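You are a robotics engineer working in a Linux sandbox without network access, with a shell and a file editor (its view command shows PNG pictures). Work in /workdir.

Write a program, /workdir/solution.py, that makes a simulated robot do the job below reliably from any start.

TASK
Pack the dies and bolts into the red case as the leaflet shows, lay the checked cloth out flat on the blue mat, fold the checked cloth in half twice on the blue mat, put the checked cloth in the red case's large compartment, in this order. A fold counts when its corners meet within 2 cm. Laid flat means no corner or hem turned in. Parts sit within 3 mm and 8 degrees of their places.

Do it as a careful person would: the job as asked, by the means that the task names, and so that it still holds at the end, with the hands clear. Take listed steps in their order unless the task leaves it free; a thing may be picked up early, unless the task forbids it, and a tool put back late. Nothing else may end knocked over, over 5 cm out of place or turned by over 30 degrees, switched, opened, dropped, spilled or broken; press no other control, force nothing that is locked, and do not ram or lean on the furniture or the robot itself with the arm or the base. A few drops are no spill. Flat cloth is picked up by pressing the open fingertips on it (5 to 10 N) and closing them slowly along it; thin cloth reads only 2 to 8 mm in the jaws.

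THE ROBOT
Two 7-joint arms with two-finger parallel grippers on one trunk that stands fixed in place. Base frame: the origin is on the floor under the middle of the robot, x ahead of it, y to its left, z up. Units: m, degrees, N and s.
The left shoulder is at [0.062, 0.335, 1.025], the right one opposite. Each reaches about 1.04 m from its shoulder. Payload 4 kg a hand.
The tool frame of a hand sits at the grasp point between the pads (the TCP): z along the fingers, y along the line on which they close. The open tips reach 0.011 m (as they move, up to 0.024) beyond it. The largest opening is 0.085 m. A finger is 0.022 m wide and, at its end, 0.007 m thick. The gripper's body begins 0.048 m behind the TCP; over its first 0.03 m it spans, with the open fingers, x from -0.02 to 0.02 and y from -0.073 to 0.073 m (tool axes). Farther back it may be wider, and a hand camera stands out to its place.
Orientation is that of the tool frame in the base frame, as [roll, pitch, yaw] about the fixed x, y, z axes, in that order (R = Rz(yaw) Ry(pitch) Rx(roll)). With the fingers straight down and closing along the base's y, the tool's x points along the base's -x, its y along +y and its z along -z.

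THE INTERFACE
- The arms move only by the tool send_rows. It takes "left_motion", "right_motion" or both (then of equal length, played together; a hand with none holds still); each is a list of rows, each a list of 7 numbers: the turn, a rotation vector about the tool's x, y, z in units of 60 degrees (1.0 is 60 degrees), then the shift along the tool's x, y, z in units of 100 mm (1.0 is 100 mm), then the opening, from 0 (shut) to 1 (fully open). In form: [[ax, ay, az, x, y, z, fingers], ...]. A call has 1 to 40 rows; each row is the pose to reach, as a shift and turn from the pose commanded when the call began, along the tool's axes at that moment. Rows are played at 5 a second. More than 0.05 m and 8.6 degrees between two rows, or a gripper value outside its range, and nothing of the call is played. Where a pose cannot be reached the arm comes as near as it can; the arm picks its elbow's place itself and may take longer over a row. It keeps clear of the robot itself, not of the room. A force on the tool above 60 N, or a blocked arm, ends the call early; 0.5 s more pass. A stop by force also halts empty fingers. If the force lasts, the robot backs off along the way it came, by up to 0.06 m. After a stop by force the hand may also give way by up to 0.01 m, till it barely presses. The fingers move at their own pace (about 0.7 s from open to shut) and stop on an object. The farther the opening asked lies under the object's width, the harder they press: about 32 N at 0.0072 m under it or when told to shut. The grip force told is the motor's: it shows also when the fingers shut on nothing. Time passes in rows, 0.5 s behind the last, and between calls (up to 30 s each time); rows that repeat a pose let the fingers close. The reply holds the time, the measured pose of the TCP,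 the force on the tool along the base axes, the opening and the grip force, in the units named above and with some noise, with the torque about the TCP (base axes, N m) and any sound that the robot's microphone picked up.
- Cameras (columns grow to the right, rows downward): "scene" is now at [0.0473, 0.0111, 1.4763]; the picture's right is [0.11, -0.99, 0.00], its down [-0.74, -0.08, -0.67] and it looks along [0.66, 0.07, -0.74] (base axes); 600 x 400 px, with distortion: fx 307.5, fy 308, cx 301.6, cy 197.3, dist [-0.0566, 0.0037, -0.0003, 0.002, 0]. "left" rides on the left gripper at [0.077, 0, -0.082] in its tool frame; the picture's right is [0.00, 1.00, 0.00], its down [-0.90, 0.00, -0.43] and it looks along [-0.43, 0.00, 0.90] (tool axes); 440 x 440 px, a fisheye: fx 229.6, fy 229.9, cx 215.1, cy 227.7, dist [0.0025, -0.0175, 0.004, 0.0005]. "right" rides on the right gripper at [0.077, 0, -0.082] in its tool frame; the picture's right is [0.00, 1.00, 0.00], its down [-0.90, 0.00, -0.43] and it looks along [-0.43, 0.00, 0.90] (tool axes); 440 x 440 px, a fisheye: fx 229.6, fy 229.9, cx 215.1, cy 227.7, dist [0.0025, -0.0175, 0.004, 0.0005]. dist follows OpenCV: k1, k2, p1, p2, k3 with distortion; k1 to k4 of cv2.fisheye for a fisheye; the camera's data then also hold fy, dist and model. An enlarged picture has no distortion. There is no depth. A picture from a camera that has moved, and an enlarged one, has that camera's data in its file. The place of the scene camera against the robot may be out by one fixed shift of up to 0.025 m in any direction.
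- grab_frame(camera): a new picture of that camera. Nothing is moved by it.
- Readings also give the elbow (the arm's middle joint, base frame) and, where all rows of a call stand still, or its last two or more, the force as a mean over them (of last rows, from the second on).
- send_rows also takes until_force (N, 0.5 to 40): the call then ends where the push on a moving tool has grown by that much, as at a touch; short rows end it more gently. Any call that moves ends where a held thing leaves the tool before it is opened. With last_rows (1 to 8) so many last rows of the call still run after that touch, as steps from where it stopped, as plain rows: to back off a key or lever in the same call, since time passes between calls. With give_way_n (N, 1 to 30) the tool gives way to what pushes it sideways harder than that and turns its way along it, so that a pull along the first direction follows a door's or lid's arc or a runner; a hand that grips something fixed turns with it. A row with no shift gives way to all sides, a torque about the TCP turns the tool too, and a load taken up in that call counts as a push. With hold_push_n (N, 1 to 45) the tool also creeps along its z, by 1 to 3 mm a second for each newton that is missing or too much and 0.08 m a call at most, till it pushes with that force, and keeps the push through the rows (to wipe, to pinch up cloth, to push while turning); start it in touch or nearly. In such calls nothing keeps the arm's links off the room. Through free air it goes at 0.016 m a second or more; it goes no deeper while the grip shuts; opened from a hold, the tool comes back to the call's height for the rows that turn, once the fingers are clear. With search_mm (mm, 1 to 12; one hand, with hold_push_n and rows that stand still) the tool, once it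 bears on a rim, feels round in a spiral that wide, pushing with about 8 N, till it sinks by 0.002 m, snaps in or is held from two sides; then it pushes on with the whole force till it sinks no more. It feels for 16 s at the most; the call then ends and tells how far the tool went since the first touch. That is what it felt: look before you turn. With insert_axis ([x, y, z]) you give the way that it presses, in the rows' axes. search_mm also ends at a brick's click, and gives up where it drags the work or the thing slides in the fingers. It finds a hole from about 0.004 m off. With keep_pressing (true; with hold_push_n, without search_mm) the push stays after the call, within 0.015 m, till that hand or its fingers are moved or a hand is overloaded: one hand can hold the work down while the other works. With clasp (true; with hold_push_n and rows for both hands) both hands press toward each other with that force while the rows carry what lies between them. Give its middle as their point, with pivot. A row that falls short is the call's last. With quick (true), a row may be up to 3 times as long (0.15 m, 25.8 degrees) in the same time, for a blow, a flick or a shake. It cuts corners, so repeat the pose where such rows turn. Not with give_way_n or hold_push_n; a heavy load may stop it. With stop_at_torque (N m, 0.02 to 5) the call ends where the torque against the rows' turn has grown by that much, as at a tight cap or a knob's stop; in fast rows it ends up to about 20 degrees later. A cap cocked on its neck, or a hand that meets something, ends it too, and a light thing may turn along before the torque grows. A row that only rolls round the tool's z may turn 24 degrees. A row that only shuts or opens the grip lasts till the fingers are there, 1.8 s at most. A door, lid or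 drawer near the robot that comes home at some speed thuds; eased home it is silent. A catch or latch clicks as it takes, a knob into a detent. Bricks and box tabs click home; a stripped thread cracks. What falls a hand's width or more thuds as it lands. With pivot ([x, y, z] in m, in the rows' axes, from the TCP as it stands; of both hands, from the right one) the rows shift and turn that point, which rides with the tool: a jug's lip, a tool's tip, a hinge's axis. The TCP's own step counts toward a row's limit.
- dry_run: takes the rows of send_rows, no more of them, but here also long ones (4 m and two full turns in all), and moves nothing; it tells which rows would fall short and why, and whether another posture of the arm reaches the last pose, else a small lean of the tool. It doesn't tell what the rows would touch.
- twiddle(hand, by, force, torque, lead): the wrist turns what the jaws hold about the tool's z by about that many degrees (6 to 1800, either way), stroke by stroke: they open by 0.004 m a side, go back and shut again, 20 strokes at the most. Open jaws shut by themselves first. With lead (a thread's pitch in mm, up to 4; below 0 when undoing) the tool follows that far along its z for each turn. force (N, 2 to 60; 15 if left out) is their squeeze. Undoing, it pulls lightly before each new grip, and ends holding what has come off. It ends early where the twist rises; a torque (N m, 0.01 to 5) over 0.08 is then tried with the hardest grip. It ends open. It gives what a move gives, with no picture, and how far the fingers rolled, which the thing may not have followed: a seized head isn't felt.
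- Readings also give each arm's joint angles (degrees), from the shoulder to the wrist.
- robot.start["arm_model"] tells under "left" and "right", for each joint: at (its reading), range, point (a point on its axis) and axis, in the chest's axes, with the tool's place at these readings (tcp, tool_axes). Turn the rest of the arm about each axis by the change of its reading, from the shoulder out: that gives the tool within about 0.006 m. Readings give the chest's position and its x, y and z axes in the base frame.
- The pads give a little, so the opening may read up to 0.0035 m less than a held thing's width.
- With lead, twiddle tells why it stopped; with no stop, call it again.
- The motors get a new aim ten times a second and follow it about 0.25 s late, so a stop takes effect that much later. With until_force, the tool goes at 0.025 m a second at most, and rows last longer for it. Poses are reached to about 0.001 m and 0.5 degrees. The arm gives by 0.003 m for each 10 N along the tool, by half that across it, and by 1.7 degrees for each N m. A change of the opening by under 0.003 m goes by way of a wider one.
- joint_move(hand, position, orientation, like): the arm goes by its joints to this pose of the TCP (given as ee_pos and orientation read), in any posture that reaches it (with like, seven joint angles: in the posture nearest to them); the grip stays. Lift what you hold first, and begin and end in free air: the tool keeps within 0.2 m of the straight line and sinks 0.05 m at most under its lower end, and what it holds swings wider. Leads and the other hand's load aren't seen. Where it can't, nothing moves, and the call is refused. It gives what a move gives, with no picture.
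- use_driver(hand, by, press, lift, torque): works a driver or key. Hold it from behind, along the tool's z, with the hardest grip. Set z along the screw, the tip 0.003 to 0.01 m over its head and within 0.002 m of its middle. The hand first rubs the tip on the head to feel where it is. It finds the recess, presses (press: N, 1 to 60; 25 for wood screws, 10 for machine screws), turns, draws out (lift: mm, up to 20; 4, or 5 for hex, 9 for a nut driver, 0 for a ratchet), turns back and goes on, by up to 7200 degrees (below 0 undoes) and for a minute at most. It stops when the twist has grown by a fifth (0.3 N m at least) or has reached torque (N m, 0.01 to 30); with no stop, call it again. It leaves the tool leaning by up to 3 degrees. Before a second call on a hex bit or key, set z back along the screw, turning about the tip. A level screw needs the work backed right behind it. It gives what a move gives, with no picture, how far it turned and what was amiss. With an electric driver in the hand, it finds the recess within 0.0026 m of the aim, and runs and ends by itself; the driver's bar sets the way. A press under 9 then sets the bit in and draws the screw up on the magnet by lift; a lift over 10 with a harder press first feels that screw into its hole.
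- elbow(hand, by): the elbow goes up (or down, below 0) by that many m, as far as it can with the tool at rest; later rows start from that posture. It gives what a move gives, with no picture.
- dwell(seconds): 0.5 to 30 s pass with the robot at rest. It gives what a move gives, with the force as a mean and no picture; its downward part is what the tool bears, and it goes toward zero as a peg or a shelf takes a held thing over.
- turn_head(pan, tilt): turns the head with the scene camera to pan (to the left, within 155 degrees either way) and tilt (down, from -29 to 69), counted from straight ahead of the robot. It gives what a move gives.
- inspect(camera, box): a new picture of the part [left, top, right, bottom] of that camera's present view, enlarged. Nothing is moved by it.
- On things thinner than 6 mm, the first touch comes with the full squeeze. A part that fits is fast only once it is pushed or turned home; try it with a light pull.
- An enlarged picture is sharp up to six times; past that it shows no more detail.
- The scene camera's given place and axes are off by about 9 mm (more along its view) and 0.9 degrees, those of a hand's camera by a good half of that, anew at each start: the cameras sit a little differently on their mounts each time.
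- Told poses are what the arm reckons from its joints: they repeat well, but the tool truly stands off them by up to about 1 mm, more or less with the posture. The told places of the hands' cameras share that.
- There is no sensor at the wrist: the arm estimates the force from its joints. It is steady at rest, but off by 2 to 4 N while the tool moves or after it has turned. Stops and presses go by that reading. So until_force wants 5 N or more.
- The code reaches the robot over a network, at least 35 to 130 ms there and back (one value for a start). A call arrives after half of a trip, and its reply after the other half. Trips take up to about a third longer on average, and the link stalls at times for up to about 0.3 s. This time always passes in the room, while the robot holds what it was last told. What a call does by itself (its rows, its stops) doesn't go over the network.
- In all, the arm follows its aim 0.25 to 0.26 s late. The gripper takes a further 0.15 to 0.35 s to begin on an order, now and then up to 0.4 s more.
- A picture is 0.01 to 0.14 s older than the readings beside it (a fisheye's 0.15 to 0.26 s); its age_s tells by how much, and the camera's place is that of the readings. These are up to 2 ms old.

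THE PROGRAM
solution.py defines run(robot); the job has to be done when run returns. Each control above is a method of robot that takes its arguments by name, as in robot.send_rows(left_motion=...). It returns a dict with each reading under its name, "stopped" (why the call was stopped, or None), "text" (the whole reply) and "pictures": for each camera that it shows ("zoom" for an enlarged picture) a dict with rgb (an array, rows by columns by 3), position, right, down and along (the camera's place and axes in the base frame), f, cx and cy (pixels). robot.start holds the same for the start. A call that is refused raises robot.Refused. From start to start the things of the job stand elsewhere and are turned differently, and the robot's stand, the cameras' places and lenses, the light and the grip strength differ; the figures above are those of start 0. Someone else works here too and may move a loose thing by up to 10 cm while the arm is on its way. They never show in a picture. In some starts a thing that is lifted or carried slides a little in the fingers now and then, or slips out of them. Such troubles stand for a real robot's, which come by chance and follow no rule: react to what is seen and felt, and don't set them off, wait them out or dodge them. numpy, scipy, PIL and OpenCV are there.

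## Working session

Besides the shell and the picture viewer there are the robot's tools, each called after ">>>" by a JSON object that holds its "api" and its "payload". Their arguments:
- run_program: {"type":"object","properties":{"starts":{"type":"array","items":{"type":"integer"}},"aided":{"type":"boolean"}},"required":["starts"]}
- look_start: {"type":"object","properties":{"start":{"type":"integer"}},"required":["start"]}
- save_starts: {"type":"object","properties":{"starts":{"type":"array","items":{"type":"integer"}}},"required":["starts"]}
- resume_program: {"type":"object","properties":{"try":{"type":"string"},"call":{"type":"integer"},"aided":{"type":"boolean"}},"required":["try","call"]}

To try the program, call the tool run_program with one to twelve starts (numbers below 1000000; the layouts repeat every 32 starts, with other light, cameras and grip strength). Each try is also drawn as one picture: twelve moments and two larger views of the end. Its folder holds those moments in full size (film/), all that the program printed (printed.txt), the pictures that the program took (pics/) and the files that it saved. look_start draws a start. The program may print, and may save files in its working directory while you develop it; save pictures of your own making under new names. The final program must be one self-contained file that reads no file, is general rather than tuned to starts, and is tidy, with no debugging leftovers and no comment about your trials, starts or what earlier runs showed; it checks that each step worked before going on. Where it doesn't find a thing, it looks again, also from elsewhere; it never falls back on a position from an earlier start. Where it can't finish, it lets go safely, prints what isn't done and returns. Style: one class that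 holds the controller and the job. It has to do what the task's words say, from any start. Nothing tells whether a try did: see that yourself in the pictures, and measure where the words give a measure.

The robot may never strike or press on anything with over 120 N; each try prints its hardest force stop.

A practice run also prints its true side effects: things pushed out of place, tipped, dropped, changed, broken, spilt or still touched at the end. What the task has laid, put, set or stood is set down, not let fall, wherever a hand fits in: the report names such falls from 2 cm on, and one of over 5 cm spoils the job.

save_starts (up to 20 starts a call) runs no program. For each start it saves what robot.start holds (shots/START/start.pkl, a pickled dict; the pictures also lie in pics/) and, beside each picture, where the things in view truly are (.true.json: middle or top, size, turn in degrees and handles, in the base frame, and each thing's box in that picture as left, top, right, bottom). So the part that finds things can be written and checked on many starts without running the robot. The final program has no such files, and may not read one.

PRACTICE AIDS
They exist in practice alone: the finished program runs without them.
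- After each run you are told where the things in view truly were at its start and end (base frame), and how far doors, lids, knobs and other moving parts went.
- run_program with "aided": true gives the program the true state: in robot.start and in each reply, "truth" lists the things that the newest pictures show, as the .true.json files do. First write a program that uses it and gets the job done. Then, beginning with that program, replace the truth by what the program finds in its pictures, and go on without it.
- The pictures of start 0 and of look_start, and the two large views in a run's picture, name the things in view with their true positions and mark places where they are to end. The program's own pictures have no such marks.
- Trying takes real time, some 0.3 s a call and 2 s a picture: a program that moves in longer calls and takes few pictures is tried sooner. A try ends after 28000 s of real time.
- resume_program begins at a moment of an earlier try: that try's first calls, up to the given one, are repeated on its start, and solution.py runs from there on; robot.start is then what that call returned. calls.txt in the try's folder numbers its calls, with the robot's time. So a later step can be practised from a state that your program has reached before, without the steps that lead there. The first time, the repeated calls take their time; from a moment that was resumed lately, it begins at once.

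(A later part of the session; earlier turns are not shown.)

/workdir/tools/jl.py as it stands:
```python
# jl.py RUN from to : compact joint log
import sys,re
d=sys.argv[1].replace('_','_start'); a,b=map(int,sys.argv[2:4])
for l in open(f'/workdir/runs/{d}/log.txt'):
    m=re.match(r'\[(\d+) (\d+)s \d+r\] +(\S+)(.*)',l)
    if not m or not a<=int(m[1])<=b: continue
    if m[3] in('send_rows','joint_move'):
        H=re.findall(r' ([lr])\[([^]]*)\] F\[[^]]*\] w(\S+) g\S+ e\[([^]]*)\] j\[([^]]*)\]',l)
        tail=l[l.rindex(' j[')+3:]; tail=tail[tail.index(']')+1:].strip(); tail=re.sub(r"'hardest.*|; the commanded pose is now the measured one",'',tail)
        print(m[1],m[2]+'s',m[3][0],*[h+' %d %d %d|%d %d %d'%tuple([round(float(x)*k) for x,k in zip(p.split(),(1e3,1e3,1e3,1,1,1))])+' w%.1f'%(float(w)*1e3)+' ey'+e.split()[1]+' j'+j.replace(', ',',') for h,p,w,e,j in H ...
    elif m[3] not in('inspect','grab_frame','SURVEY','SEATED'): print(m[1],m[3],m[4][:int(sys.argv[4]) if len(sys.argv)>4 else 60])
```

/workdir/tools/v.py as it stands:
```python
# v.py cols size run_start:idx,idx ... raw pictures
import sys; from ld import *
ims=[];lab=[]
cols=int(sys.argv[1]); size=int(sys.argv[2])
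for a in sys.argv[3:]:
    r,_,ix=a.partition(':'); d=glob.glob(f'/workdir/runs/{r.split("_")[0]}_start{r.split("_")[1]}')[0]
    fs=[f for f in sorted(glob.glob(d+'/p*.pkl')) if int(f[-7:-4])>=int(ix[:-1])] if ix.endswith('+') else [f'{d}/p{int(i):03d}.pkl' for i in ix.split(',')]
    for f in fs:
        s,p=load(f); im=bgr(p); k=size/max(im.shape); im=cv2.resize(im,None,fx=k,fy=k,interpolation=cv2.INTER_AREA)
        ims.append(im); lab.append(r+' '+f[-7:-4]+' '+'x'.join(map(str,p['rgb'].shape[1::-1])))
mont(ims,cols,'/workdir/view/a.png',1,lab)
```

>>> {"api": "run_program", "payload": {"starts": [512,514,515,516,518,519,521,524,532,534,539,543]}}

```text
start 512: the program ran to its end; ended at 1408 s after 616 calls; force stops 0; side effects: none; picture: runs/073_start512/film.png
truly, at the start (base frame, m): small socket die middle [0.655, 0.153, 0.753], turned -171.0 degrees; small spigot die middle [0.769, 0.407, 0.751], turned -178.0 degrees; medium socket die middle [0.614, 0.371, 0.752], turned 76.0 degrees; medium spigot die middle [0.58, 0.11, 0.754], turned -173.0 degrees; large socket die middle [0.65, 0.44, 0.753], turned 52.0 degrees; large spigot die middle [0.711, 0.267, 0.753], turned -32.0 degrees; die bolt middle [0.615, 0.311, 0.761], turned -170.0 degrees; die bolt middle [0.56, 0.465, 0.761], turned -113.0 degrees; checked cloth middle [0.848, 0.346, 0.755], its own corners [[0.811, 0.43, 0.741], [0.884, 0.404, 0.746], [0.824, 0.227, 0.743], [0.753, 0.37, 0.742]], 31% lying open; blue mat top [0.697, 0.06, 0.742], turned -90.0 degrees; red case's large compartment top [0.629, -0.245, 0.744], turned -90.0 degrees; red die case middle [0.692, -0.245, 0.752], turned -90.0 degrees
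truly, at the end (base frame, m): small socket die middle [0.813, -0.183, 0.755], turned -145.0 degrees; small spigot die middle [0.754, -0.183, 0.755], turned 141.0 degrees; medium socket die middle [0.812, -0.235, 0.756], turned 2.0 degrees; medium spigot die middle [0.753, -0.236, 0.756], turned -166.0 degrees; large socket die middle [0.812, -0.297, 0.757], turned -64.0 degrees; large spigot die middle [0.752, -0.297, 0.757], turned -117.0 degrees; die bolt middle [0.782, -0.265, 0.765], turned 131.0 degrees; die bolt middle [0.782, -0.207, 0.765], turned 163.0 degrees; checked cloth middle [0.628, -0.253, 0.749], its own corners [[0.573, -0.185, 0.755], [0.57, -0.185, 0.749], [0.568, -0.182, 0.748], [0.573, -0.2, 0.753]], 25% lying open; blue mat top [0.697, 0.06, 0.742], turned -90.0 degrees; red case's large compartment top [0.629, -0.245, 0.744], turned -90.0 degrees; red die case middle [0.692, -0.245, 0.752], turned -90.0 degrees
The parts are packed, and the cloth lies folded in the case.

start 514: the program ran to its end; ended at 841 s after 382 calls; force stops 0; side effects: none; picture: runs/073_start514/film.png
truly, at the start (base frame, m): small socket die middle [0.524, 0.412, 0.751], turned 63.0 degrees; small spigot die middle [0.761, 0.435, 0.751], turned 141.0 degrees; medium socket die middle [0.599, 0.409, 0.752], turned -135.0 degrees; medium spigot die middle [0.694, 0.192, 0.754], turned -161.0 degrees; large socket die middle [0.573, 0.159, 0.755], turned -97.0 degrees; large spigot die middle [0.583, 0.31, 0.753], turned 54.0 degrees; die bolt middle [0.662, 0.449, 0.761], turned -168.0 degrees; die bolt middle [0.645, 0.107, 0.763], turned 40.0 degrees; checked cloth middle [0.824, 0.31, 0.757], its own corners [[0.779,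 0.392, 0.744], [0.85, 0.369, 0.742], [0.792, 0.195, 0.743], [0.743, 0.319, 0.743]], 26% lying open; blue mat top [0.697, 0.06, 0.742], turned -90.0 degrees; red case's large compartment top [0.629, -0.245, 0.744], turned -90.0 degrees
truly, at the end (base frame, m): small socket die middle [0.813, -0.184, 0.755], turned -86.0 degrees; small spigot die middle [0.753, -0.183, 0.755], turned 38.0 degrees; medium socket die middle [0.811, -0.236, 0.756], turned 151.0 degrees; medium spigot die middle [0.753, -0.235, 0.756], turned 167.0 degrees; large socket die middle [0.812, -0.298, 0.757], turned -136.0 degrees; large spigot die middle [0.753, -0.298, 0.757], turned 7.0 degrees; die bolt middle [0.783, -0.209, 0.765], turned 70.0 degrees; die bolt middle [0.783, -0.264, 0.765], turned 9.0 degrees; checked cloth middle [0.626, -0.267, 0.75], its own corners [[0.566, -0.204, 0.752], [0.556, -0.226, 0.748], [0.555, -0.215, 0.745], [0.561, -0.214, 0.756]], 24% lying open; blue mat top [0.697, 0.06, 0.742], turned -90.0 degrees; red case's large compartment top [0.629, -0.245, 0.744], turned -90.0 degrees; red die case middle [0.692, -0.245, 0.752], turned -90.0 degrees
The parts are packed, and the cloth lies folded in the case.

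start 515: the program ran to its end; ended at 594 s after 292 calls; force stops 0; side effects: none; picture: runs/073_start515/film.png
truly, at the start (base frame, m): small socket die middle [0.595, -0.172, 0.751], turned 19.0 degrees; small spigot die middle [0.677, -0.402, 0.753], turned -65.0 degrees; medium socket die middle [0.712, -0.081, 0.752], turned -159.0 degrees; medium spigot die middle [0.572, -0.36, 0.754], turned 55.0 degrees; large socket die middle [0.49, -0.336, 0.755], turned -139.0 degrees; large spigot die middle [0.645, -0.203, 0.753], turned -49.0 degrees; die bolt middle [0.696, -0.169, 0.761], turned 50.0 degrees; die bolt middle [0.654, -0.267, 0.761], turned 162.0 degrees; checked cloth middle [0.81, -0.406, 0.758], its own corners [[0.845, -0.317, 0.749], [0.862, -0.386, 0.743], [0.704, -0.448, 0.743], [0.797, -0.326, 0.741]], 30% lying open; blue mat top [0.535, -0.45, 0.742], turned -135.0 degrees; red case's large compartment top [0.272, -0.618, 0.744], turned -135.0 degrees; red die case middle [0.316, -0.663, 0.752], turned -135.0 degrees
truly, at the end (base frame, m): small socket die middle [0.444, -0.703, 0.755], turned -56.0 degrees; small spigot die middle [0.403, -0.662, 0.755], turned -133.0 degrees; medium socket die middle [0.408, -0.741, 0.756], turned -94.0 degrees; medium spigot die middle [0.365, -0.698, 0.756], turned 8.0 degrees; large socket die middle [0.363, -0.784, 0.757], turned -121.0 degrees; large spigot die middle [0.322, -0.743, 0.757], turned -157.0 degrees; die bolt middle [0.405, -0.701, 0.765], turned -56.0 degrees; die bolt middle [0.367, -0.74, 0.765], turned 88.0 degrees; checked cloth middle [0.266, -0.625, 0.749], its own corners [[0.257, -0.541, 0.753], [0.27, -0.541, 0.758], [0.265, -0.536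, 0.746], [0.265, -0.537, 0.745]], 25% lying open; blue mat top [0.535, -0.45, 0.742], turned -135.0 degrees; red case's large compartment top [0.271, -0.618, 0.744], turned -135.0 degrees; red die case middle [0.316, -0.663, 0.752], turned -135.0 degrees
The parts are packed, and the cloth lies folded in the case.

start 516: the program ran to its end; ended at 698 s after 346 calls; force stops 0; side effects: none; picture: runs/073_start516/film.png
truly, at the start (base frame, m): small socket die middle [0.692, 0.46, 0.751], turned -163.0 degrees; small spigot die middle [0.568, 0.158, 0.753], turned 110.0 degrees; medium socket die middle [0.516, 0.31, 0.752], turned 93.0 degrees; medium spigot die middle [0.736, 0.265, 0.752], turned -91.0 degrees; large socket die middle [0.615, 0.418, 0.753], turned -166.0 degrees; large spigot die middle [0.609, 0.29, 0.753], turned 169.0 degrees; die bolt middle [0.552, 0.371, 0.761], turned 34.0 degrees; die bolt middle [0.74, 0.352, 0.761], turned -72.0 degrees; checked cloth middle [0.851, 0.351, 0.758], its own corners [[0.829, 0.436, 0.744], [0.881, 0.409, 0.743], [0.794, 0.253, 0.741], [0.768, 0.373, 0.741]], 27% lying open; blue mat top [0.697, 0.06, 0.742], turned -90.0 degrees; red case's large compartment top [0.629, -0.245, 0.744], turned -90.0 degrees
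truly, at the end (base frame, m): small socket die middle [0.812, -0.184, 0.755], turned 43.0 degrees; small spigot die middle [0.753, -0.183, 0.755], turned 63.0 degrees; medium socket die middle [0.812, -0.235, 0.756], turned 0.0 degrees; medium spigot die middle [0.752, -0.235, 0.756], turned -157.0 degrees; large socket die middle [0.812, -0.297, 0.757], turned 93.0 degrees; large spigot die middle [0.753, -0.298, 0.757], turned 124.0 degrees; die bolt middle [0.783, -0.208, 0.765], turned -25.0 degrees; die bolt middle [0.782, -0.264, 0.765], turned 152.0 degrees; checked cloth middle [0.627, -0.271, 0.749], its own corners [[0.563, -0.212, 0.747], [0.565, -0.212, 0.746], [0.564, -0.213, 0.751], [0.567, -0.223, 0.747]], 25% lying open; blue mat top [0.697, 0.06, 0.742], turned -90.0 degrees; red case's large compartment top [0.629, -0.245, 0.744], turned -90.0 degrees; red die case middle [0.692, -0.245, 0.752], turned -90.0 degrees
The parts are packed, and the cloth lies folded in the case.

start 518: the program ran to its end; ended at 1624 s after 679 calls; force stops 0; side effects: dc cloth is still touched; picture: runs/073_start518/film.png
truly, at the start (base frame, m): small socket die middle [0.722, 0.444, 0.751], turned 168.0 degrees; small spigot die middle [0.577, 0.434, 0.751], turned -90.0 degrees; medium socket die middle [0.576, 0.378, 0.752], turned -79.0 degrees; medium spigot die middle [0.619, 0.321, 0.752], turned 58.0 degrees; large socket die middle [0.648, 0.076, 0.755], turned 160.0 degrees; large spigot die middle [0.517, 0.439, 0.753], turned -9.0 degrees; die bolt middle [0.701, 0.17, 0.763], turned 93.0 degrees; die bolt middle [0.759, 0.121, 0.763], turned -135.0 degrees; checked cloth middle [0.833, 0.27, 0.756], its own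 corners [[0.797, 0.354, 0.741], [0.88, 0.307, 0.741], [0.807, 0.159, 0.743], [0.749, 0.24, 0.743]], 27% lying open; blue mat top [0.697, 0.06, 0.742], turned -90.0 degrees; red case's large compartment top [0.629, -0.245, 0.744], turned -90.0 degrees; red die case middle [0.692, -0.245, 0.752], turned -90.0 degrees
truly, at the end (base frame, m): small socket die middle [0.812, -0.183, 0.755], turned 32.0 degrees; small spigot die middle [0.753, -0.183, 0.755], turned 162.0 degrees; medium socket die middle [0.812, -0.235, 0.756], turned -157.0 degrees; medium spigot die middle [0.753, -0.235, 0.756], turned 47.0 degrees; large socket die middle [0.812, -0.298, 0.757], turned 129.0 degrees; large spigot die middle [0.752, -0.297, 0.757], turned -158.0 degrees; die bolt middle [0.782, -0.209, 0.765], turned 64.0 degrees; die bolt middle [0.782, -0.264, 0.765], turned -177.0 degrees; checked cloth middle [0.713, 0.04, 0.746], its own corners [[0.619, -0.109, 0.743], [0.587, 0.138, 0.751], [0.827, 0.142, 0.743], [0.796, -0.049, 0.745]], 77% lying open; blue mat top [0.697, 0.06, 0.742], turned -90.0 degrees; red case's large compartment top [0.629, -0.245, 0.744], turned -90.0 degrees; red die case middle [0.692, -0.245, 0.752], turned -90.0 degrees; leaflet middle [1.025, 0.154, 0.873], turned -80.0 degrees
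EXC

start 519: the program ran to its end; ended at 1536 s after 625 calls; force stops 1, the hardest at 64 N; side effects: dc cloth is still touched; picture: runs/073_start519/film.png
truly, at the start (base frame, m): small socket die middle [0.731, 0.3, 0.751], turned -147.0 degrees; small spigot die middle [0.557, 0.25, 0.752], turned -169.0 degrees; medium socket die middle [0.696, 0.134, 0.754], turned -175.0 degrees; medium spigot die middle [0.696, 0.229, 0.754], turned 180.0 degrees; large socket die middle [0.619, 0.326, 0.753], turned -88.0 degrees; large spigot die middle [0.686, 0.441, 0.753], turned -125.0 degrees; die bolt middle [0.581, 0.453, 0.761], turned -49.0 degrees; die bolt middle [0.508, 0.212, 0.761], turned -26.0 degrees; checked cloth middle [0.849, 0.273, 0.757], its own corners [[0.819, 0.361, 0.743], [0.884, 0.325, 0.744], [0.816, 0.166, 0.743], [0.758, 0.283, 0.746]], 29% lying open; blue mat top [0.697, 0.06, 0.742], turned -90.0 degrees; red case's large compartment top [0.629, -0.245, 0.744], turned -90.0 degrees
truly, at the end (base frame, m): small socket die middle [0.812, -0.184, 0.755], turned 60.0 degrees; small spigot die middle [0.753, -0.185, 0.755], turned 141.0 degrees; medium socket die middle [0.812, -0.237, 0.756], turned 155.0 degrees; medium spigot die middle [0.753, -0.236, 0.756], turned -179.0 degrees; large socket die middle [0.812, -0.298, 0.757], turned -132.0 degrees; large spigot die middle [0.753, -0.299, 0.757], turned 164.0 degrees; die bolt middle [0.783, -0.209, 0.765], turned 37.0 degrees; die bolt middle [0.782, -0.265, 0.765], turned -101.0 degrees; checked cloth middle [0.661, 0.1, 0.749], its own corners [[0.728, -0.02, 0.749], [0.615, 0.088, 0.749], [0.57, 0.105, 0.743], [0.71, -0.014, 0.753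]], 37% lying open; blue mat top [0.697, 0.06, 0.742], turned -90.0 degrees; red case's large compartment top [0.629, -0.247, 0.744], turned -90.0 degrees; red die case middle [0.692, -0.247, 0.752], turned -90.0 degrees
EXC

start 521: the program ran to its end; ended at 1573 s after 632 calls; force stops 0; side effects: dc cloth is still touched; picture: runs/073_start521/film.png
truly, at the start (base frame, m): small socket die middle [0.54, 0.316, 0.751], turned -68.0 degrees; small spigot die middle [0.511, 0.461, 0.751], turned 160.0 degrees; medium socket die middle [0.606, 0.364, 0.752], turned -45.0 degrees; medium spigot die middle [0.625, 0.223, 0.754], turned 134.0 degrees; large socket die middle [0.535, 0.193, 0.755], turned -95.0 degrees; large spigot die middle [0.724, 0.261, 0.753], turned -82.0 degrees; die bolt middle [0.7, 0.454, 0.761], turned -22.0 degrees; die bolt middle [0.578, 0.448, 0.761], turned -113.0 degrees; checked cloth middle [0.863, 0.3, 0.756], its own corners [[0.835, 0.382, 0.744], [0.898, 0.366, 0.742], [0.868, 0.161, 0.743], [0.779, 0.333, 0.741]], 30% lying open; blue mat top [0.697, 0.06, 0.742], turned -90.0 degrees; red case's large compartment top [0.629, -0.245, 0.744], turned -90.0 degrees; red die case middle [0.692, -0.245, 0.752], turned -90.0 degrees
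truly, at the end (base frame, m): small socket die middle [0.814, -0.187, 0.755], turned -82.0 degrees; small spigot die middle [0.756, -0.184, 0.755], turned 49.0 degrees; medium socket die middle [0.812, -0.239, 0.756], turned -135.0 degrees; medium spigot die middle [0.753, -0.237, 0.756], turned 98.0 degrees; large socket die middle [0.81, -0.301, 0.757], turned -130.0 degrees; large spigot die middle [0.751, -0.299, 0.757], turned -166.0 degrees; die bolt middle [0.782, -0.266, 0.765], turned -62.0 degrees; die bolt middle [0.783, -0.21, 0.765], turned 167.0 degrees; checked cloth middle [0.605, 0.091, 0.75], its own corners [[0.587, -0.014, 0.745], [0.66, 0.108, 0.757], [0.676, 0.163, 0.744], [0.725, 0.052, 0.743]], 41% lying open; blue mat top [0.697, 0.06, 0.742], turned -90.0 degrees; red case's large compartment top [0.629, -0.242, 0.744], turned -92.0 degrees; red die case middle [0.692, -0.244, 0.752], turned -92.0 degrees
EXC

start 524: the program ran to its end; ended at 1590 s after 645 calls; force stops 0; side effects: none; picture: runs/073_start524/film.png
truly, at the start (base frame, m): small socket die middle [0.667, 0.452, 0.751], turned 177.0 degrees; small spigot die middle [0.665, 0.158, 0.753], turned 128.0 degrees; medium socket die middle [0.579, 0.097, 0.754], turned -178.0 degrees; medium spigot die middle [0.594, 0.413, 0.752], turned -5.0 degrees; large socket die middle [0.609, 0.309, 0.753], turned -93.0 degrees; large spigot die middle [0.535, 0.288, 0.753], turned 85.0 degrees; die bolt middle [0.546, 0.392, 0.761], turned 74.0 degrees; die bolt middle [0.537, 0.429, 0.761], turned 42.0 degrees; checked cloth middle [0.828, 0.332, 0.757], its own corners [[0.83, 0.417, 0.745], [0.884, 0.374, 0.749], [0.742, 0.257, 0.741], [0.769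, 0.372, 0.741]], 25% lying open; blue mat top [0.697, 0.06, 0.742], turned -90.0 degrees; red case's large compartment top [0.629, -0.245, 0.744], turned -90.0 degrees; red die case middle [0.692, -0.245, 0.752], turned -90.0 degrees
truly, at the end (base frame, m): small socket die middle [0.812, -0.184, 0.755], turned -5.0 degrees; small spigot die middle [0.754, -0.183, 0.755], turned 85.0 degrees; medium socket die middle [0.812, -0.236, 0.756], turned 149.0 degrees; medium spigot die middle [0.754, -0.235, 0.756], turned -128.0 degrees; large socket die middle [0.811, -0.297, 0.757], turned -138.0 degrees; large spigot die middle [0.753, -0.297, 0.757], turned 19.0 degrees; die bolt middle [0.783, -0.264, 0.765], turned -52.0 degrees; die bolt middle [0.782, -0.208, 0.765], turned -67.0 degrees; checked cloth middle [0.624, 0.06, 0.745], its own corners [[0.564, 0.194, 0.752], [0.58, -0.06, 0.766], [0.568, -0.072, 0.753], [0.566, 0.189, 0.743]], 50% lying open; blue mat top [0.697, 0.06, 0.742], turned -90.0 degrees; red case's large compartment top [0.629, -0.245, 0.744], turned -90.0 degrees; red die case middle [0.692, -0.245, 0.752], turned -90.0 degrees; leaflet middle [1.05, 0.092, 0.873], turned -104.0 degrees
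EXC

start 532: the program ran to its end; ended at 1114 s after 481 calls; force stops 0; side effects: none; picture: runs/073_start532/film.png
truly, at the start (base frame, m): small socket die middle [0.513, 0.339, 0.751], turned 77.0 degrees; small spigot die middle [0.724, 0.444, 0.751], turned 44.0 degrees; medium socket die middle [0.552, 0.405, 0.752], turned 141.0 degrees; medium spigot die middle [0.58, 0.126, 0.754], turned 157.0 degrees; large socket die middle [0.577, 0.314, 0.753], turned -151.0 degrees; large spigot die middle [0.564, 0.206, 0.755], turned 10.0 degrees; die bolt middle [0.614, 0.446, 0.761], turned -124.0 degrees; die bolt middle [0.766, 0.421, 0.761], turned 21.0 degrees; checked cloth middle [0.84, 0.383, 0.757], its own corners [[0.799, 0.451, 0.741], [0.865, 0.441, 0.744], [0.846, 0.256, 0.741], [0.748, 0.392, 0.744]], 29% lying open; blue mat top [0.697, 0.06, 0.742], turned -90.0 degrees; red case's large compartment top [0.629, -0.245, 0.744], turned -90.0 degrees
truly, at the end (base frame, m): small socket die middle [0.812, -0.183, 0.755], turned -67.0 degrees; small spigot die middle [0.753, -0.183, 0.755], turned -62.0 degrees; medium socket die middle [0.812, -0.235, 0.756], turned 64.0 degrees; medium spigot die middle [0.753, -0.236, 0.756], turned 125.0 degrees; large socket die middle [0.811, -0.297, 0.757], turned 162.0 degrees; large spigot die middle [0.752, -0.298, 0.757], turned -33.0 degrees; die bolt middle [0.783, -0.209, 0.765], turned 170.0 degrees; die bolt middle [0.782, -0.264, 0.765], turned -44.0 degrees; checked cloth middle [0.624, -0.252, 0.749], its own corners [[0.556, -0.191, 0.749], [0.571, -0.198, 0.763], [0.564, -0.203, 0.763], [0.557, -0.194, 0.748]], 24% lying open; blue mat top [0.697, 0.06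, 0.742], turned -90.0 degrees; red case's large compartment top [0.629, -0.245, 0.744], turned -90.0 degrees; red die case middle [0.692, -0.245, 0.752], turned -90.0 degrees
The parts are packed, and the cloth lies folded in the case.

start 534: the program ran to its end; ended at 1504 s after 588 calls; force stops 0; side effects: dc cloth is still touched; picture: runs/073_start534/film.png
truly, at the start (base frame, m): small socket die middle [0.556, 0.17, 0.753], turned 147.0 degrees; small spigot die middle [0.688, 0.281, 0.751], turned -109.0 degrees; medium socket die middle [0.545, 0.435, 0.752], turned 165.0 degrees; medium spigot die middle [0.539, 0.311, 0.752], turned -112.0 degrees; large socket die middle [0.611, 0.307, 0.753], turned -6.0 degrees; large spigot die middle [0.627, 0.175, 0.755], turned 121.0 degrees; die bolt middle [0.628, 0.415, 0.761], turned -124.0 degrees; die bolt middle [0.74, 0.341, 0.761], turned 25.0 degrees; checked cloth middle [0.835, 0.363, 0.757], its own corners [[0.807, 0.45, 0.741], [0.858, 0.403, 0.741], [0.819, 0.248, 0.741], [0.735, 0.385, 0.741]], 33% lying open; blue mat top [0.697, 0.06, 0.742], turned -90.0 degrees; red case's large compartment top [0.629, -0.245, 0.744], turned -90.0 degrees
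truly, at the end (base frame, m): small socket die middle [0.812, -0.183, 0.755], turned 71.0 degrees; small spigot die middle [0.754, -0.183, 0.755], turned -173.0 degrees; medium socket die middle [0.813, -0.234, 0.756], turned 23.0 degrees; medium spigot die middle [0.753, -0.235, 0.756], turned -156.0 degrees; large socket die middle [0.813, -0.296, 0.757], turned -51.0 degrees; large spigot die middle [0.753, -0.297, 0.757], turned 82.0 degrees; die bolt middle [0.784, -0.208, 0.765], turned 130.0 degrees; die bolt middle [0.782, -0.264, 0.766], turned -19.0 degrees; checked cloth middle [0.806, 0.081, 0.926], its own corners [[0.863, 0.168, 0.838], [0.779, 0.154, 1.009], [0.77, -0.039, 1.03], [0.793, 0.002, 0.775]], 18% lying open; blue mat top [0.697, 0.06, 0.742], turned -90.0 degrees; red case's large compartment top [0.629, -0.245, 0.744], turned -90.0 degrees; leaflet middle [1.048, 0.035, 0.873], turned -101.0 degrees; red die case middle [0.692, -0.245, 0.752], turned -90.0 degrees
EXC

start 539: the program ran to its end; ended at 623 s after 308 calls; force stops 0; side effects: none; picture: runs/073_start539/film.png
truly, at the start (base frame, m): small socket die middle [0.537, 0.335, 0.751], turned -145.0 degrees; small spigot die middle [0.738, 0.297, 0.751], turned 73.0 degrees; medium socket die middle [0.602, 0.34, 0.752], turned -61.0 degrees; medium spigot die middle [0.539, 0.156, 0.754], turned 124.0 degrees; large socket die middle [0.556, 0.419, 0.753], turned -82.0 degrees; large spigot die middle [0.651, 0.07, 0.755], turned 5.0 degrees; die bolt middle [0.71, 0.145, 0.763], turned 23.0 degrees; die bolt middle [0.581, 0.27, 0.761], turned 123.0 degrees; checked cloth middle [0.851, 0.33, 0.757], its own corners [[0.811, 0.416,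 0.746], [0.884, 0.387, 0.745], [0.806, 0.228, 0.743], [0.789, 0.352, 0.74]], 22% lying open; blue mat top [0.697, 0.06, 0.742], turned -90.0 degrees; red case's large compartment top [0.629, -0.245, 0.744], turned -90.0 degrees
truly, at the end (base frame, m): small socket die middle [0.813, -0.184, 0.755], turned -155.0 degrees; small spigot die middle [0.753, -0.184, 0.755], turned 29.0 degrees; medium socket die middle [0.811, -0.236, 0.756], turned -103.0 degrees; medium spigot die middle [0.752, -0.235, 0.756], turned 87.0 degrees; large socket die middle [0.811, -0.297, 0.757], turned 148.0 degrees; large spigot die middle [0.752, -0.297, 0.757], turned -28.0 degrees; die bolt middle [0.782, -0.264, 0.765], turned -9.0 degrees; die bolt middle [0.784, -0.208, 0.765], turned 84.0 degrees; checked cloth middle [0.628, -0.255, 0.748], its own corners [[0.569, -0.201, 0.757], [0.568, -0.188, 0.746], [0.565, -0.19, 0.747], [0.569, -0.192, 0.758]], 25% lying open; blue mat top [0.697, 0.06, 0.742], turned -90.0 degrees; red case's large compartment top [0.629, -0.245, 0.744], turned -90.0 degrees
The parts are packed, and the cloth lies folded in the case.

start 543: the program ran to its end; ended at 1154 s after 504 calls; force stops 0; side effects: none; picture: runs/073_start543/film.png
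truly, at the start (base frame, m): small socket die middle [0.592, 0.407, 0.751], turned 93.0 degrees; small spigot die middle [0.743, 0.113, 0.753], turned -1.0 degrees; medium socket die middle [0.581, 0.355, 0.752], turned -95.0 degrees; medium spigot die middle [0.644, 0.247, 0.753], turned 115.0 degrees; large socket die middle [0.499, 0.439, 0.753], turned 64.0 degrees; large spigot die middle [0.569, 0.126, 0.755], turned -131.0 degrees; die bolt middle [0.748, 0.274, 0.761], turned 23.0 degrees; die bolt middle [0.584, 0.454, 0.761], turned -6.0 degrees; checked cloth middle [0.821, 0.282, 0.756], its own corners [[0.828, 0.369, 0.746], [0.877, 0.321, 0.746], [0.741, 0.187, 0.743], [0.778, 0.346, 0.741]], 26% lying open; blue mat top [0.697, 0.06, 0.742], turned -90.0 degrees; red case's large compartment top [0.629, -0.245, 0.744], turned -90.0 degrees; red die case middle [0.692, -0.245, 0.752], turned -90.0 degrees
truly, at the end (base frame, m): small socket die middle [0.808, -0.197, 0.755], turned -30.0 degrees; small spigot die middle [0.749, -0.195, 0.755], turned -37.0 degrees; medium socket die middle [0.806, -0.25, 0.756], turned 171.0 degrees; medium spigot die middle [0.746, -0.248, 0.756], turned 75.0 degrees; large socket die middle [0.802, -0.312, 0.757], turned -58.0 degrees; large spigot die middle [0.743, -0.309, 0.757], turned -169.0 degrees; die bolt middle [0.778, -0.222, 0.765], turned -86.0 degrees; die bolt middle [0.774, -0.278, 0.765], turned -64.0 degrees; checked cloth middle [0.617, -0.27, 0.749], its own corners [[0.558, -0.207, 0.758], [0.561, -0.207, 0.745], [0.561, -0.206, 0.745], [0.557, -0.203, 0.751]], 24% lying open; blue mat top [0.697, 0.06, 0.742], turned -90.0 degrees; red case's large compartment top [0.622, -0.251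, 0.744], turned -93.0 degrees; red die case middle [0.685, -0.254, 0.752], turned -93.0 degrees
The parts are packed, and the cloth lies folded in the case.
```

```bash
cd /workdir/tools; python3 seq.py 073 | cut -c1-1500
```

```text
512 <536s>-t33px31p62p9798F-2@31750G27262525p34p47p55p9696F-2@41649G262728p36p74p78p81s91s93s94px89s89s9797F-2@55849G2525S0**T@612,1399s**
514 <505s>4t37p59p91s93s94s95s94p9595F-1@32849G2524S0**T@378,832s**
515 <410s>7t42p93s9797F-93@24649G252525S0**T@288,586s**
516 <465s>-t30p49p9798F0@28649G252424S0**T@342,689s**
518 <416s>10t42p55p78p65p79p96s9797F5@32449G2625252526p29p81s89p96s9797F91@43049G2122t24p[480:there is no room f]21p30px30p81s90s93s93p87s89s89p88s89s88p88s88s89p89s86s86p85p86s86p
519 <464s>9t33p54p9898F0@27549G2525p19t31p59p76p82p91s95s96s95p9798F91@4284949p46p49p[478:an arm is held up ]29p26p26p43p94s96s95s9696F0@56348G242524S0**F@617,1512s**-t
521 <484s>5t30p30px23p75p82p94s9797F1@30749G27252526t31p36p43px42p86s93s97s92s9696F2@41848G2425S0**F@463,1102s**-t37p34p33p47p89s94s93s95s85p96s9898F-2@56549G24S0**F@609,1498s**-t38px34p
524 <436s>-t39p75p9897F0@27448G252525S0**F@324,694s**-t32p41p45p81s92s9596F-2@37849G2425p24p30p93s9898F0@45049G252525S0**F@503,1188s**-t18t21p47p69p94s96s97p96s97s90w87s95p97s9798F-2@630
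532 <416s>-t30px31p62p78p9797F0@27949G24252525S0**F@337,741s**-t26p28p40p47p48p92s9697F-3@42749G2525S0**T@477,1106s**
534 <442s>-t35px34p56p9797F3@26249G26232323t27p50p94s9697F0@35748G262526px25t21p40p51p49p54p95s94p39p65p93s94s9797F-5@52048G2526p35p35p53p
539 t<425s>22t32p52p97s9897F1@26549G24S0**T@304,614s**
543 t<637s>28t24p46p60p73p76p94s9797F-1@39449G3132p60p9696F2@45148G2524S0**T@500,1146s**
```

```bash
cd /workdir/tools; cat > t70.py <<'E'
import sys,glob,re
for d in sorted(glob.glob(f'/workdir/runs/{sys.argv[1]}_*')):
    out=None
    for l in open(d+'/log.txt'):
        if not l.startswith('['): continue
        n=l.split()[0][1:]; t=l.split('] ',1)[-1].strip()
        if t.startswith('TURN'):
            if out: print(out)
            out=d[-3:]+' '
        if out is None: continue
        z=lambda t:re.sub(r'\s+',',',re.sub(r'\[\s+','[',t.replace('.]',']').replace('. ',' ')))
        if t.startswith('SCOOP'): out+='sc('+z(t[6:]).replace('right','r')+') '
        if t.startswith('PINCH'): out+='w'+t.split('[')[1][3:-1]+' '
        if t.startswith('CLOTH'): out+='@'+n+' '
        if t.startswith('SHAPE') and t.endswith('30.0'): out+='sh%.0f '%float(t.split()[-2])
        if t.startswith('TOP') and float(t.split('[')[2].split()[1])<.5: out+='BROKEN '
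        if t.startswith('OFF'): out+=z(t[4:]).replace('],[','|')+' '
        if t.startswith('STOWED'): out+='ST%.2f,%.3f '%tuple(map(float,t.split()[1:]))
        if t.startswith('RESULT'): out+=t[7]
        if t.startswith(('PAIR','TRAIL','RESULT')): print(out); out=None
E
python3 t70.py 073
```

```text
512 sc(left,0,0,1,1) w029 @343 sh8 [-15,27|-8,26|67] @348 sh5 [4,24|7,22|34] @353 sh5 [-2,11|1,5|62] @355 
512 sc(left,0,0,1,1) w023 @443 sh11 [11,13|-4,10|104] @448 sh15 BROKEN @450 
512 sc(left,0,0,1,1) w075 @594 sh5 [-11,6|-4,9|50] @599 sh6 [-4,8|1,11|46] sc(r,0,0,1,1) w104 @612 ST0.24,0.000 [-3,-15|40] T
514 sc(left,0,0,1,1) w029 @360 sh6 [-13,1|-12,-1|60] @365 sh7 [-5,7|-2,3|43] sc(r,0,0,1,1) w029 @378 ST0.24,0.000 [-6,-6|69] T
515 sc(r,0,0,1,1) w029 @265 sh5 [2,0|8,10|34] @270 sh6 [1,0|6,10|36] @275 sh6 [-2,1|-4,4|39] sc(r,0,0,1,1) w029 @288 ST0.25,0.000 [-4,-12|87] T
516 sc(left,0,0,1,1) w032 @319 sh7 [-6,16|-1,8|52] @324 sh9 [-5,12|-3,-2|40] @329 sh10 [-4,10|-1,-4|51] sc(r,0,0,1,1) w041 @342 ST0.23,0.000 [-4,7|52] T
518 sc(left,0,0,1,1) w036 @357 sh7 [-10,22|1,20|36] @362 sh6 [1,18|8,20|31] @367 sh6 [0,16|7,20|30] @372 sh7 [-3,9|7,17|33] @374 
518 sc(left,0,0,1,1) w036 @467 sh12 BROKEN @469 
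519 sc(left,0,0,1,1) w026 @300 sh7 BROKEN @302 
519 sc(left,0,0,1,1) w029 @594 sh8 [-2,17|1,15|87] @599 sh9 [-5,13|1,12|72] @604 sh8 [-4,9|4,9|65] sc(r,0,0,1,1) w032 @617 ST0.23,0.000 [2,7|131] F
521 sc(left,0,0,1,1) w075 @338 sh5 [-14,26|-8,25|65] @343 sh5 [5,23|10,27|47] @348 sh5 [-1,9|5,16|36] @350 
521 sc(left,0,0,1,1) w029 @445 sh6 [-9,-9|4,5|35] @450 sh6 [-5,2|5,10|44] sc(r,0,0,1,1) w029 @463 ST0.23,0.000 [-3,-12|126] F
521 sc(left,0,0,1,1) w023 @596 sh13 [2,7|3,2|32] sc(r,0,0,1,1) w031 @609 ST0.23,0.000 [1,1|130] F
524 sc(left,0,0,1,1) w023 @301 sh6 [3,-5|3,-1|31] @306 sh6 [-2,-1|7,6|45] @311 sh6 [0,4|6,7|42] sc(r,0,0,1,1) w029 @324 ST0.25,0.000 [-5,-14|62] F
524 sc(left,0,0,1,1) w029 @408 sh10 BROKEN @410 
524 sc(left,0,0,1,1) w032 @480 sh7 [8,22|12,18|55] @485 sh7 [8,21|12,18|55] @490 sh4 [1,8|3,6|33] sc(r,0,0,1,1) w041 @503 ST0.24,0.000 [2,6|136] F
532 sc(left,0,0,1,1) w027 @309 sh5 [5,-4|1,-2|25] @314 sh5 [5,-2|1,-2|17] @319 sh5 [5,-2|1,-2|18] @324 sh5 [5,-2|1,-2|18] sc(r,0,0,1,1) w027 @337 ST0.25,0.000 [-5,-15|38] F
532 sc(left,0,0,1,1) w024 @459 sh6 [-1,-4|3,2|25] @464 sh5 [0,2|3,2|25] sc(r,0,0,1,1) w027 @477 ST0.24,0.000 [1,-8|78] T
534 sc(left,0,0,1,1) w023 @288 sh11 [-22,25|-14,18|93] @293 sh14 [6,30|14,16|29] @298 sh12 BROKEN @300 
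534 sc(left,0,0,1,1) w032 @386 sh12 [11,20|18,20|74] @391 sh11 BROKEN @393 
534 sc(left,0,0,1,1) w027 @547 sh13 BROKEN @549 
539 sc(left,0,0,1,1) w071 @291 sh4 [2,2|0,4|38] sc(r,0,0,1,1) w028 @304 ST0.24,0.000 [-1,-11|37] T
543 sc(left,0,0,1,1) w084 @423 sh44 @425 
543 sc(left,0,0,1,1) w072 @482 sh12 [-13,7|-17,6|26] @487 sh11 [-2,7|-3,8|27] sc(r,0,0,1,1) w043 @500 ST0.24,0.000 [1,-3|62] T
```

```bash
cd /workdir/tools; python3 v.py 6 330 073_512:353,443,448 073_518:467 073_519:300 073_524:408 073_534:288,298,386,391,547 073_543:423 073_519:617 073_521:463,609 073_524:324,503 073_532:337 073_512:612 073_514:378 073_515:288 073_516:342 073_532:477 073_543:500
```

```text
(no output)
```

View /workdir/view/a.png

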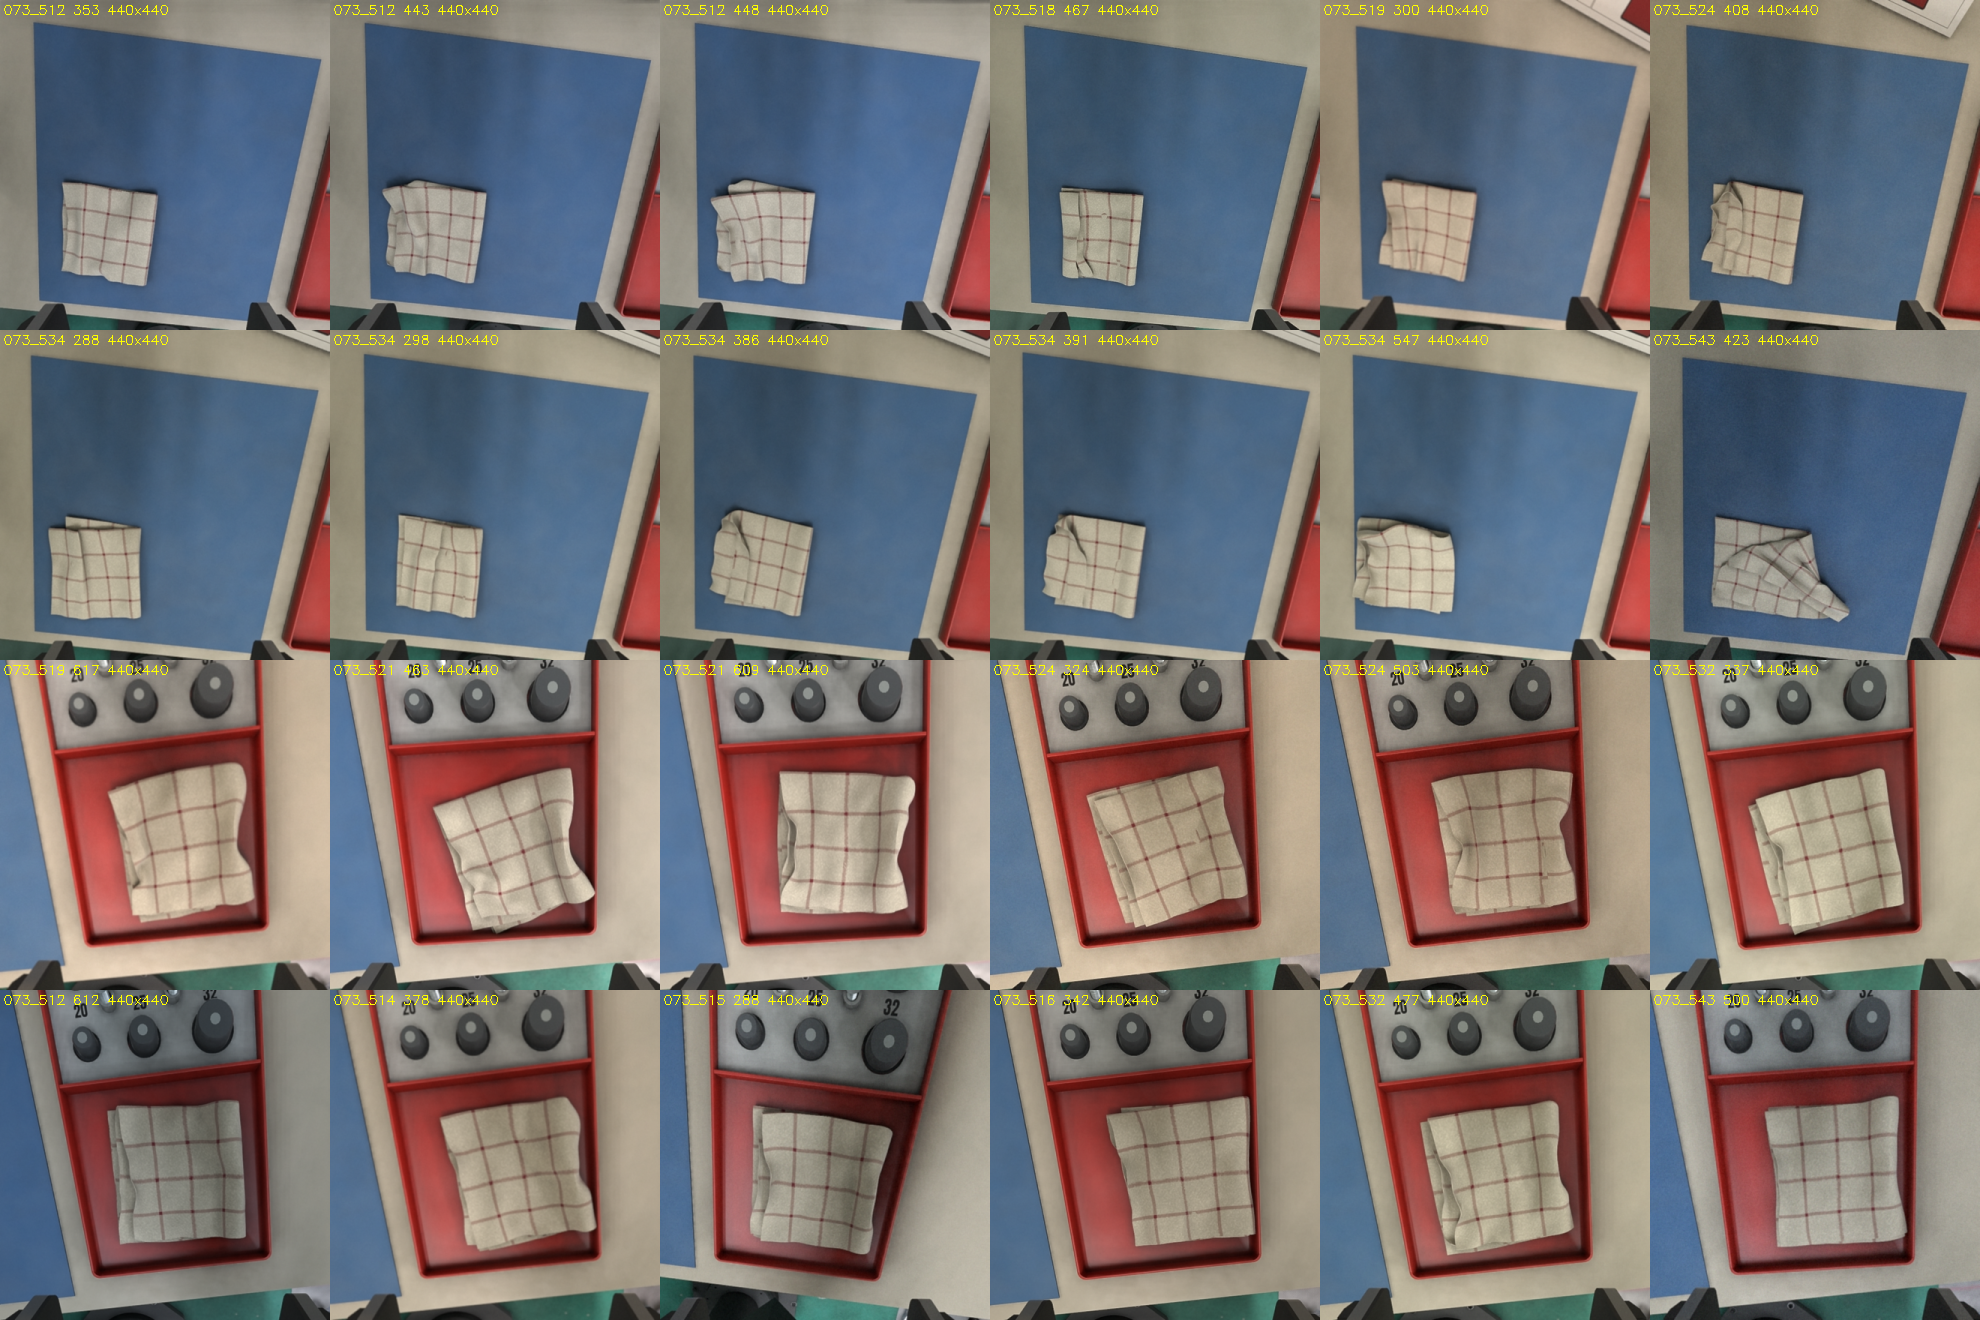

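```bash
cd /workdir/tools; python3 jl.py 073_519 290 300 260; python3 jl.py 073_519 452 480 330 | grep -v "^\S* \S* \S* *inspect" | cut -c1-330 | tail -22
```

```text
290 620s s l -67 -107 30|-2 0 4 w52.5 ey0.05 j35,70,-1,38,4,75,-34 r -302 -517 200|0 0 0 w85.1 ey-0.43 j-21,14,0,112,0,54,21 
291 627s s l -64 -84 27|-2 1 3 w3.2 ey0.07 j33,67,-1,45,4,70,-33 
292 628s s l -66 -80 28|-2 0 4 w2.6 ey0.07 j33,67,-1,45,4,70,-33 
292 PINCH  True [0.0026]
293 632s s l -54 87 37|-2 0 -14 w2.6 ey0.25 j4,56,-12,71,-5,51,-6 
294 634s s l -52 139 77|-2 0 -14 w61.1 ey0.28 j-1,52,-13,72,-5,56,-2 
294 IRON  4
295 637s s l -90 86 36|-12 0 0 w5.1 ey0.18 j16,52,-6,76,6,51,-11 r -302 -518 200|0 0 0 w85.1 ey-0.43 j-21,14,0,112,0,54,21 
296 638s s l -114 124 37|-12 0 0 w5.1 ey0.21 j12,49,-6,85,6,46,-8 
297 640s s l -114 123 29|-12 0 0 w5.1 ey0.21 j12,50,-6,86,6,45,-8 
298 641s s l -115 124 66|-12 0 0 w5.1 ey0.21 j12,46,-6,84,6,50,-8 
299 643s s l -59 -8 265|6 11 0 w84.8 ey0.14 j29,42,1,54,6,76,-36 r -302 -517 200|0 0 0 w85.1 ey-0.43 j-21,14,0,112,0,54,21 
300 CLOTH  0.0172 [[9.0, 9.0, 9.0], [9.0, 9.0, 9.0], [9.0, 9.0, 9.0], [9.0, 9.0, 9.0]] []
300 SHAPE  (0.5, 0.5) 6.6 30.0
300 TOP  [0. 4.] [0.38 0.44 0.93 0.99]
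467 1125s s l -36 15 29|-15 18 0 w1.6 ey0.22 j10,56,-26,82,46,35,-43 r -51 -94 30|-29 -12 0 w2.9 ey-0.2 j30,70,25,41,-33,81,-41 
468 1126s s l -37 16 36|-15 18 0 w1.6 ey0.22 j10,55,-27,82,45,36,-43 r -53 -94 33|-30 -12 0 w1.3 ey-0.2 j30,70,25,41,-32,82,-41 
468 PINCH  True [0.0016, 0.0013]
468 CARRY  [[-15, 36, 0], [0, 36, 0]] [[-30, 12, 12], [-15, 12, 12]]
469 1128s s l -38 16 59|-15 20 0 w1.6 ey0.22 j10,52,-26,84,45,34,-43 r -52 -89 59|-29 -10 2 w0.0 ey-0.2 j31,66,25,44,-32,80,-41 stopped in row 3 (right hand): the held thing left the tool {'stopped in row 3 (right hand)': 'the held thing 
470 1132s s l -170 53 302|0 36 0 w1.6 ey0.25 j14,13,-28,106,44,42,-68 r -162 -56 303|-15 12 12 w0.0 ey-0.23 j55,27,32,77,-16,63,-37 
470 SPAN  0.10573584285441232 [0.0016, 0.0]
470 CARRY  [[0, 12, -12], [0, 36, 0], [0, 24, -24], [0, 12, -12], [0, 24, -12]] [[-15, 48, 12], [-15, 0, 0], [-15, 24, 12], [-15, 12, 24], [-15, 24, 24]]
470 TIGHT  -0.053 1
471 1134s j l -169 52 302|0 36 0 w1.6 ey0.24 j26,12,-14,106,39,40,-64 
472 1135s j l -169 53 302|0 36 0 w1.6 ey0.23 j37,11,0,106,35,38,-60 
473 1137s j l -169 53 302|0 36 0 w1.6 ey0.21 j48,11,14,107,30,36,-56 
474 1138s j r -162 -57 303|-15 12 12 w0.0 ey-0.26 j45,26,15,76,-6,62,-45 
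475 1140s s l -252 53 295|-4 19 -8 w1.6 ey0.25 j36,6,7,106,0,48,-24 r -228 -57 313|-20 37 14 w0.0 ey-0.27 j88,17,41,103,29,41,-85 
475 TIGHT  -0.05 1
476 1142s j r -228 -57 313|-20 38 14 w0.0 ey-0.29 j69,15,15,102,40,45,-95 
477 1143s s l -248 55 263|1 18 -9 w1.6 ey0.24 j36,8,8,110,0,42,-28 r -263 -48 257|-14 35 9 w0.0 ey-0.27 j70,18,13,107,40,42,-97 
477 TIGHT  -0.048 1
478 1145s s l -238 53 200|2 28 -5 w1.6 ey0.19 j54,14,20,122,21,22,-55 r -282 -58 180|-9 17 3 w0.0 ey-0.25 j54,24,4,103,18,43,-72 stopped in row 4 (left hand): the force on the tool passed its limit at 64 N (the readings are from after the 
478 TROUBLE  an arm is held up (stopped in row 4 (left hand): the force on the tool passed its limit at 64 N (the readings are from after the stop) (hand on the other arm); the commanded pose is now the measured one)
479 1148s s l 21 52 200|2 28 -5 w1.6 ey0.17 j23,39,4,76,5,37,-24 {'stops so far': '1, the hardest at 64 N'}
480 1155s s l 20 52 35|2 28 -5 w1.6 ey0.14 j24,53,6,84,5,16,-27 {'stops so far': '1, the hardest at 64 N'}
```

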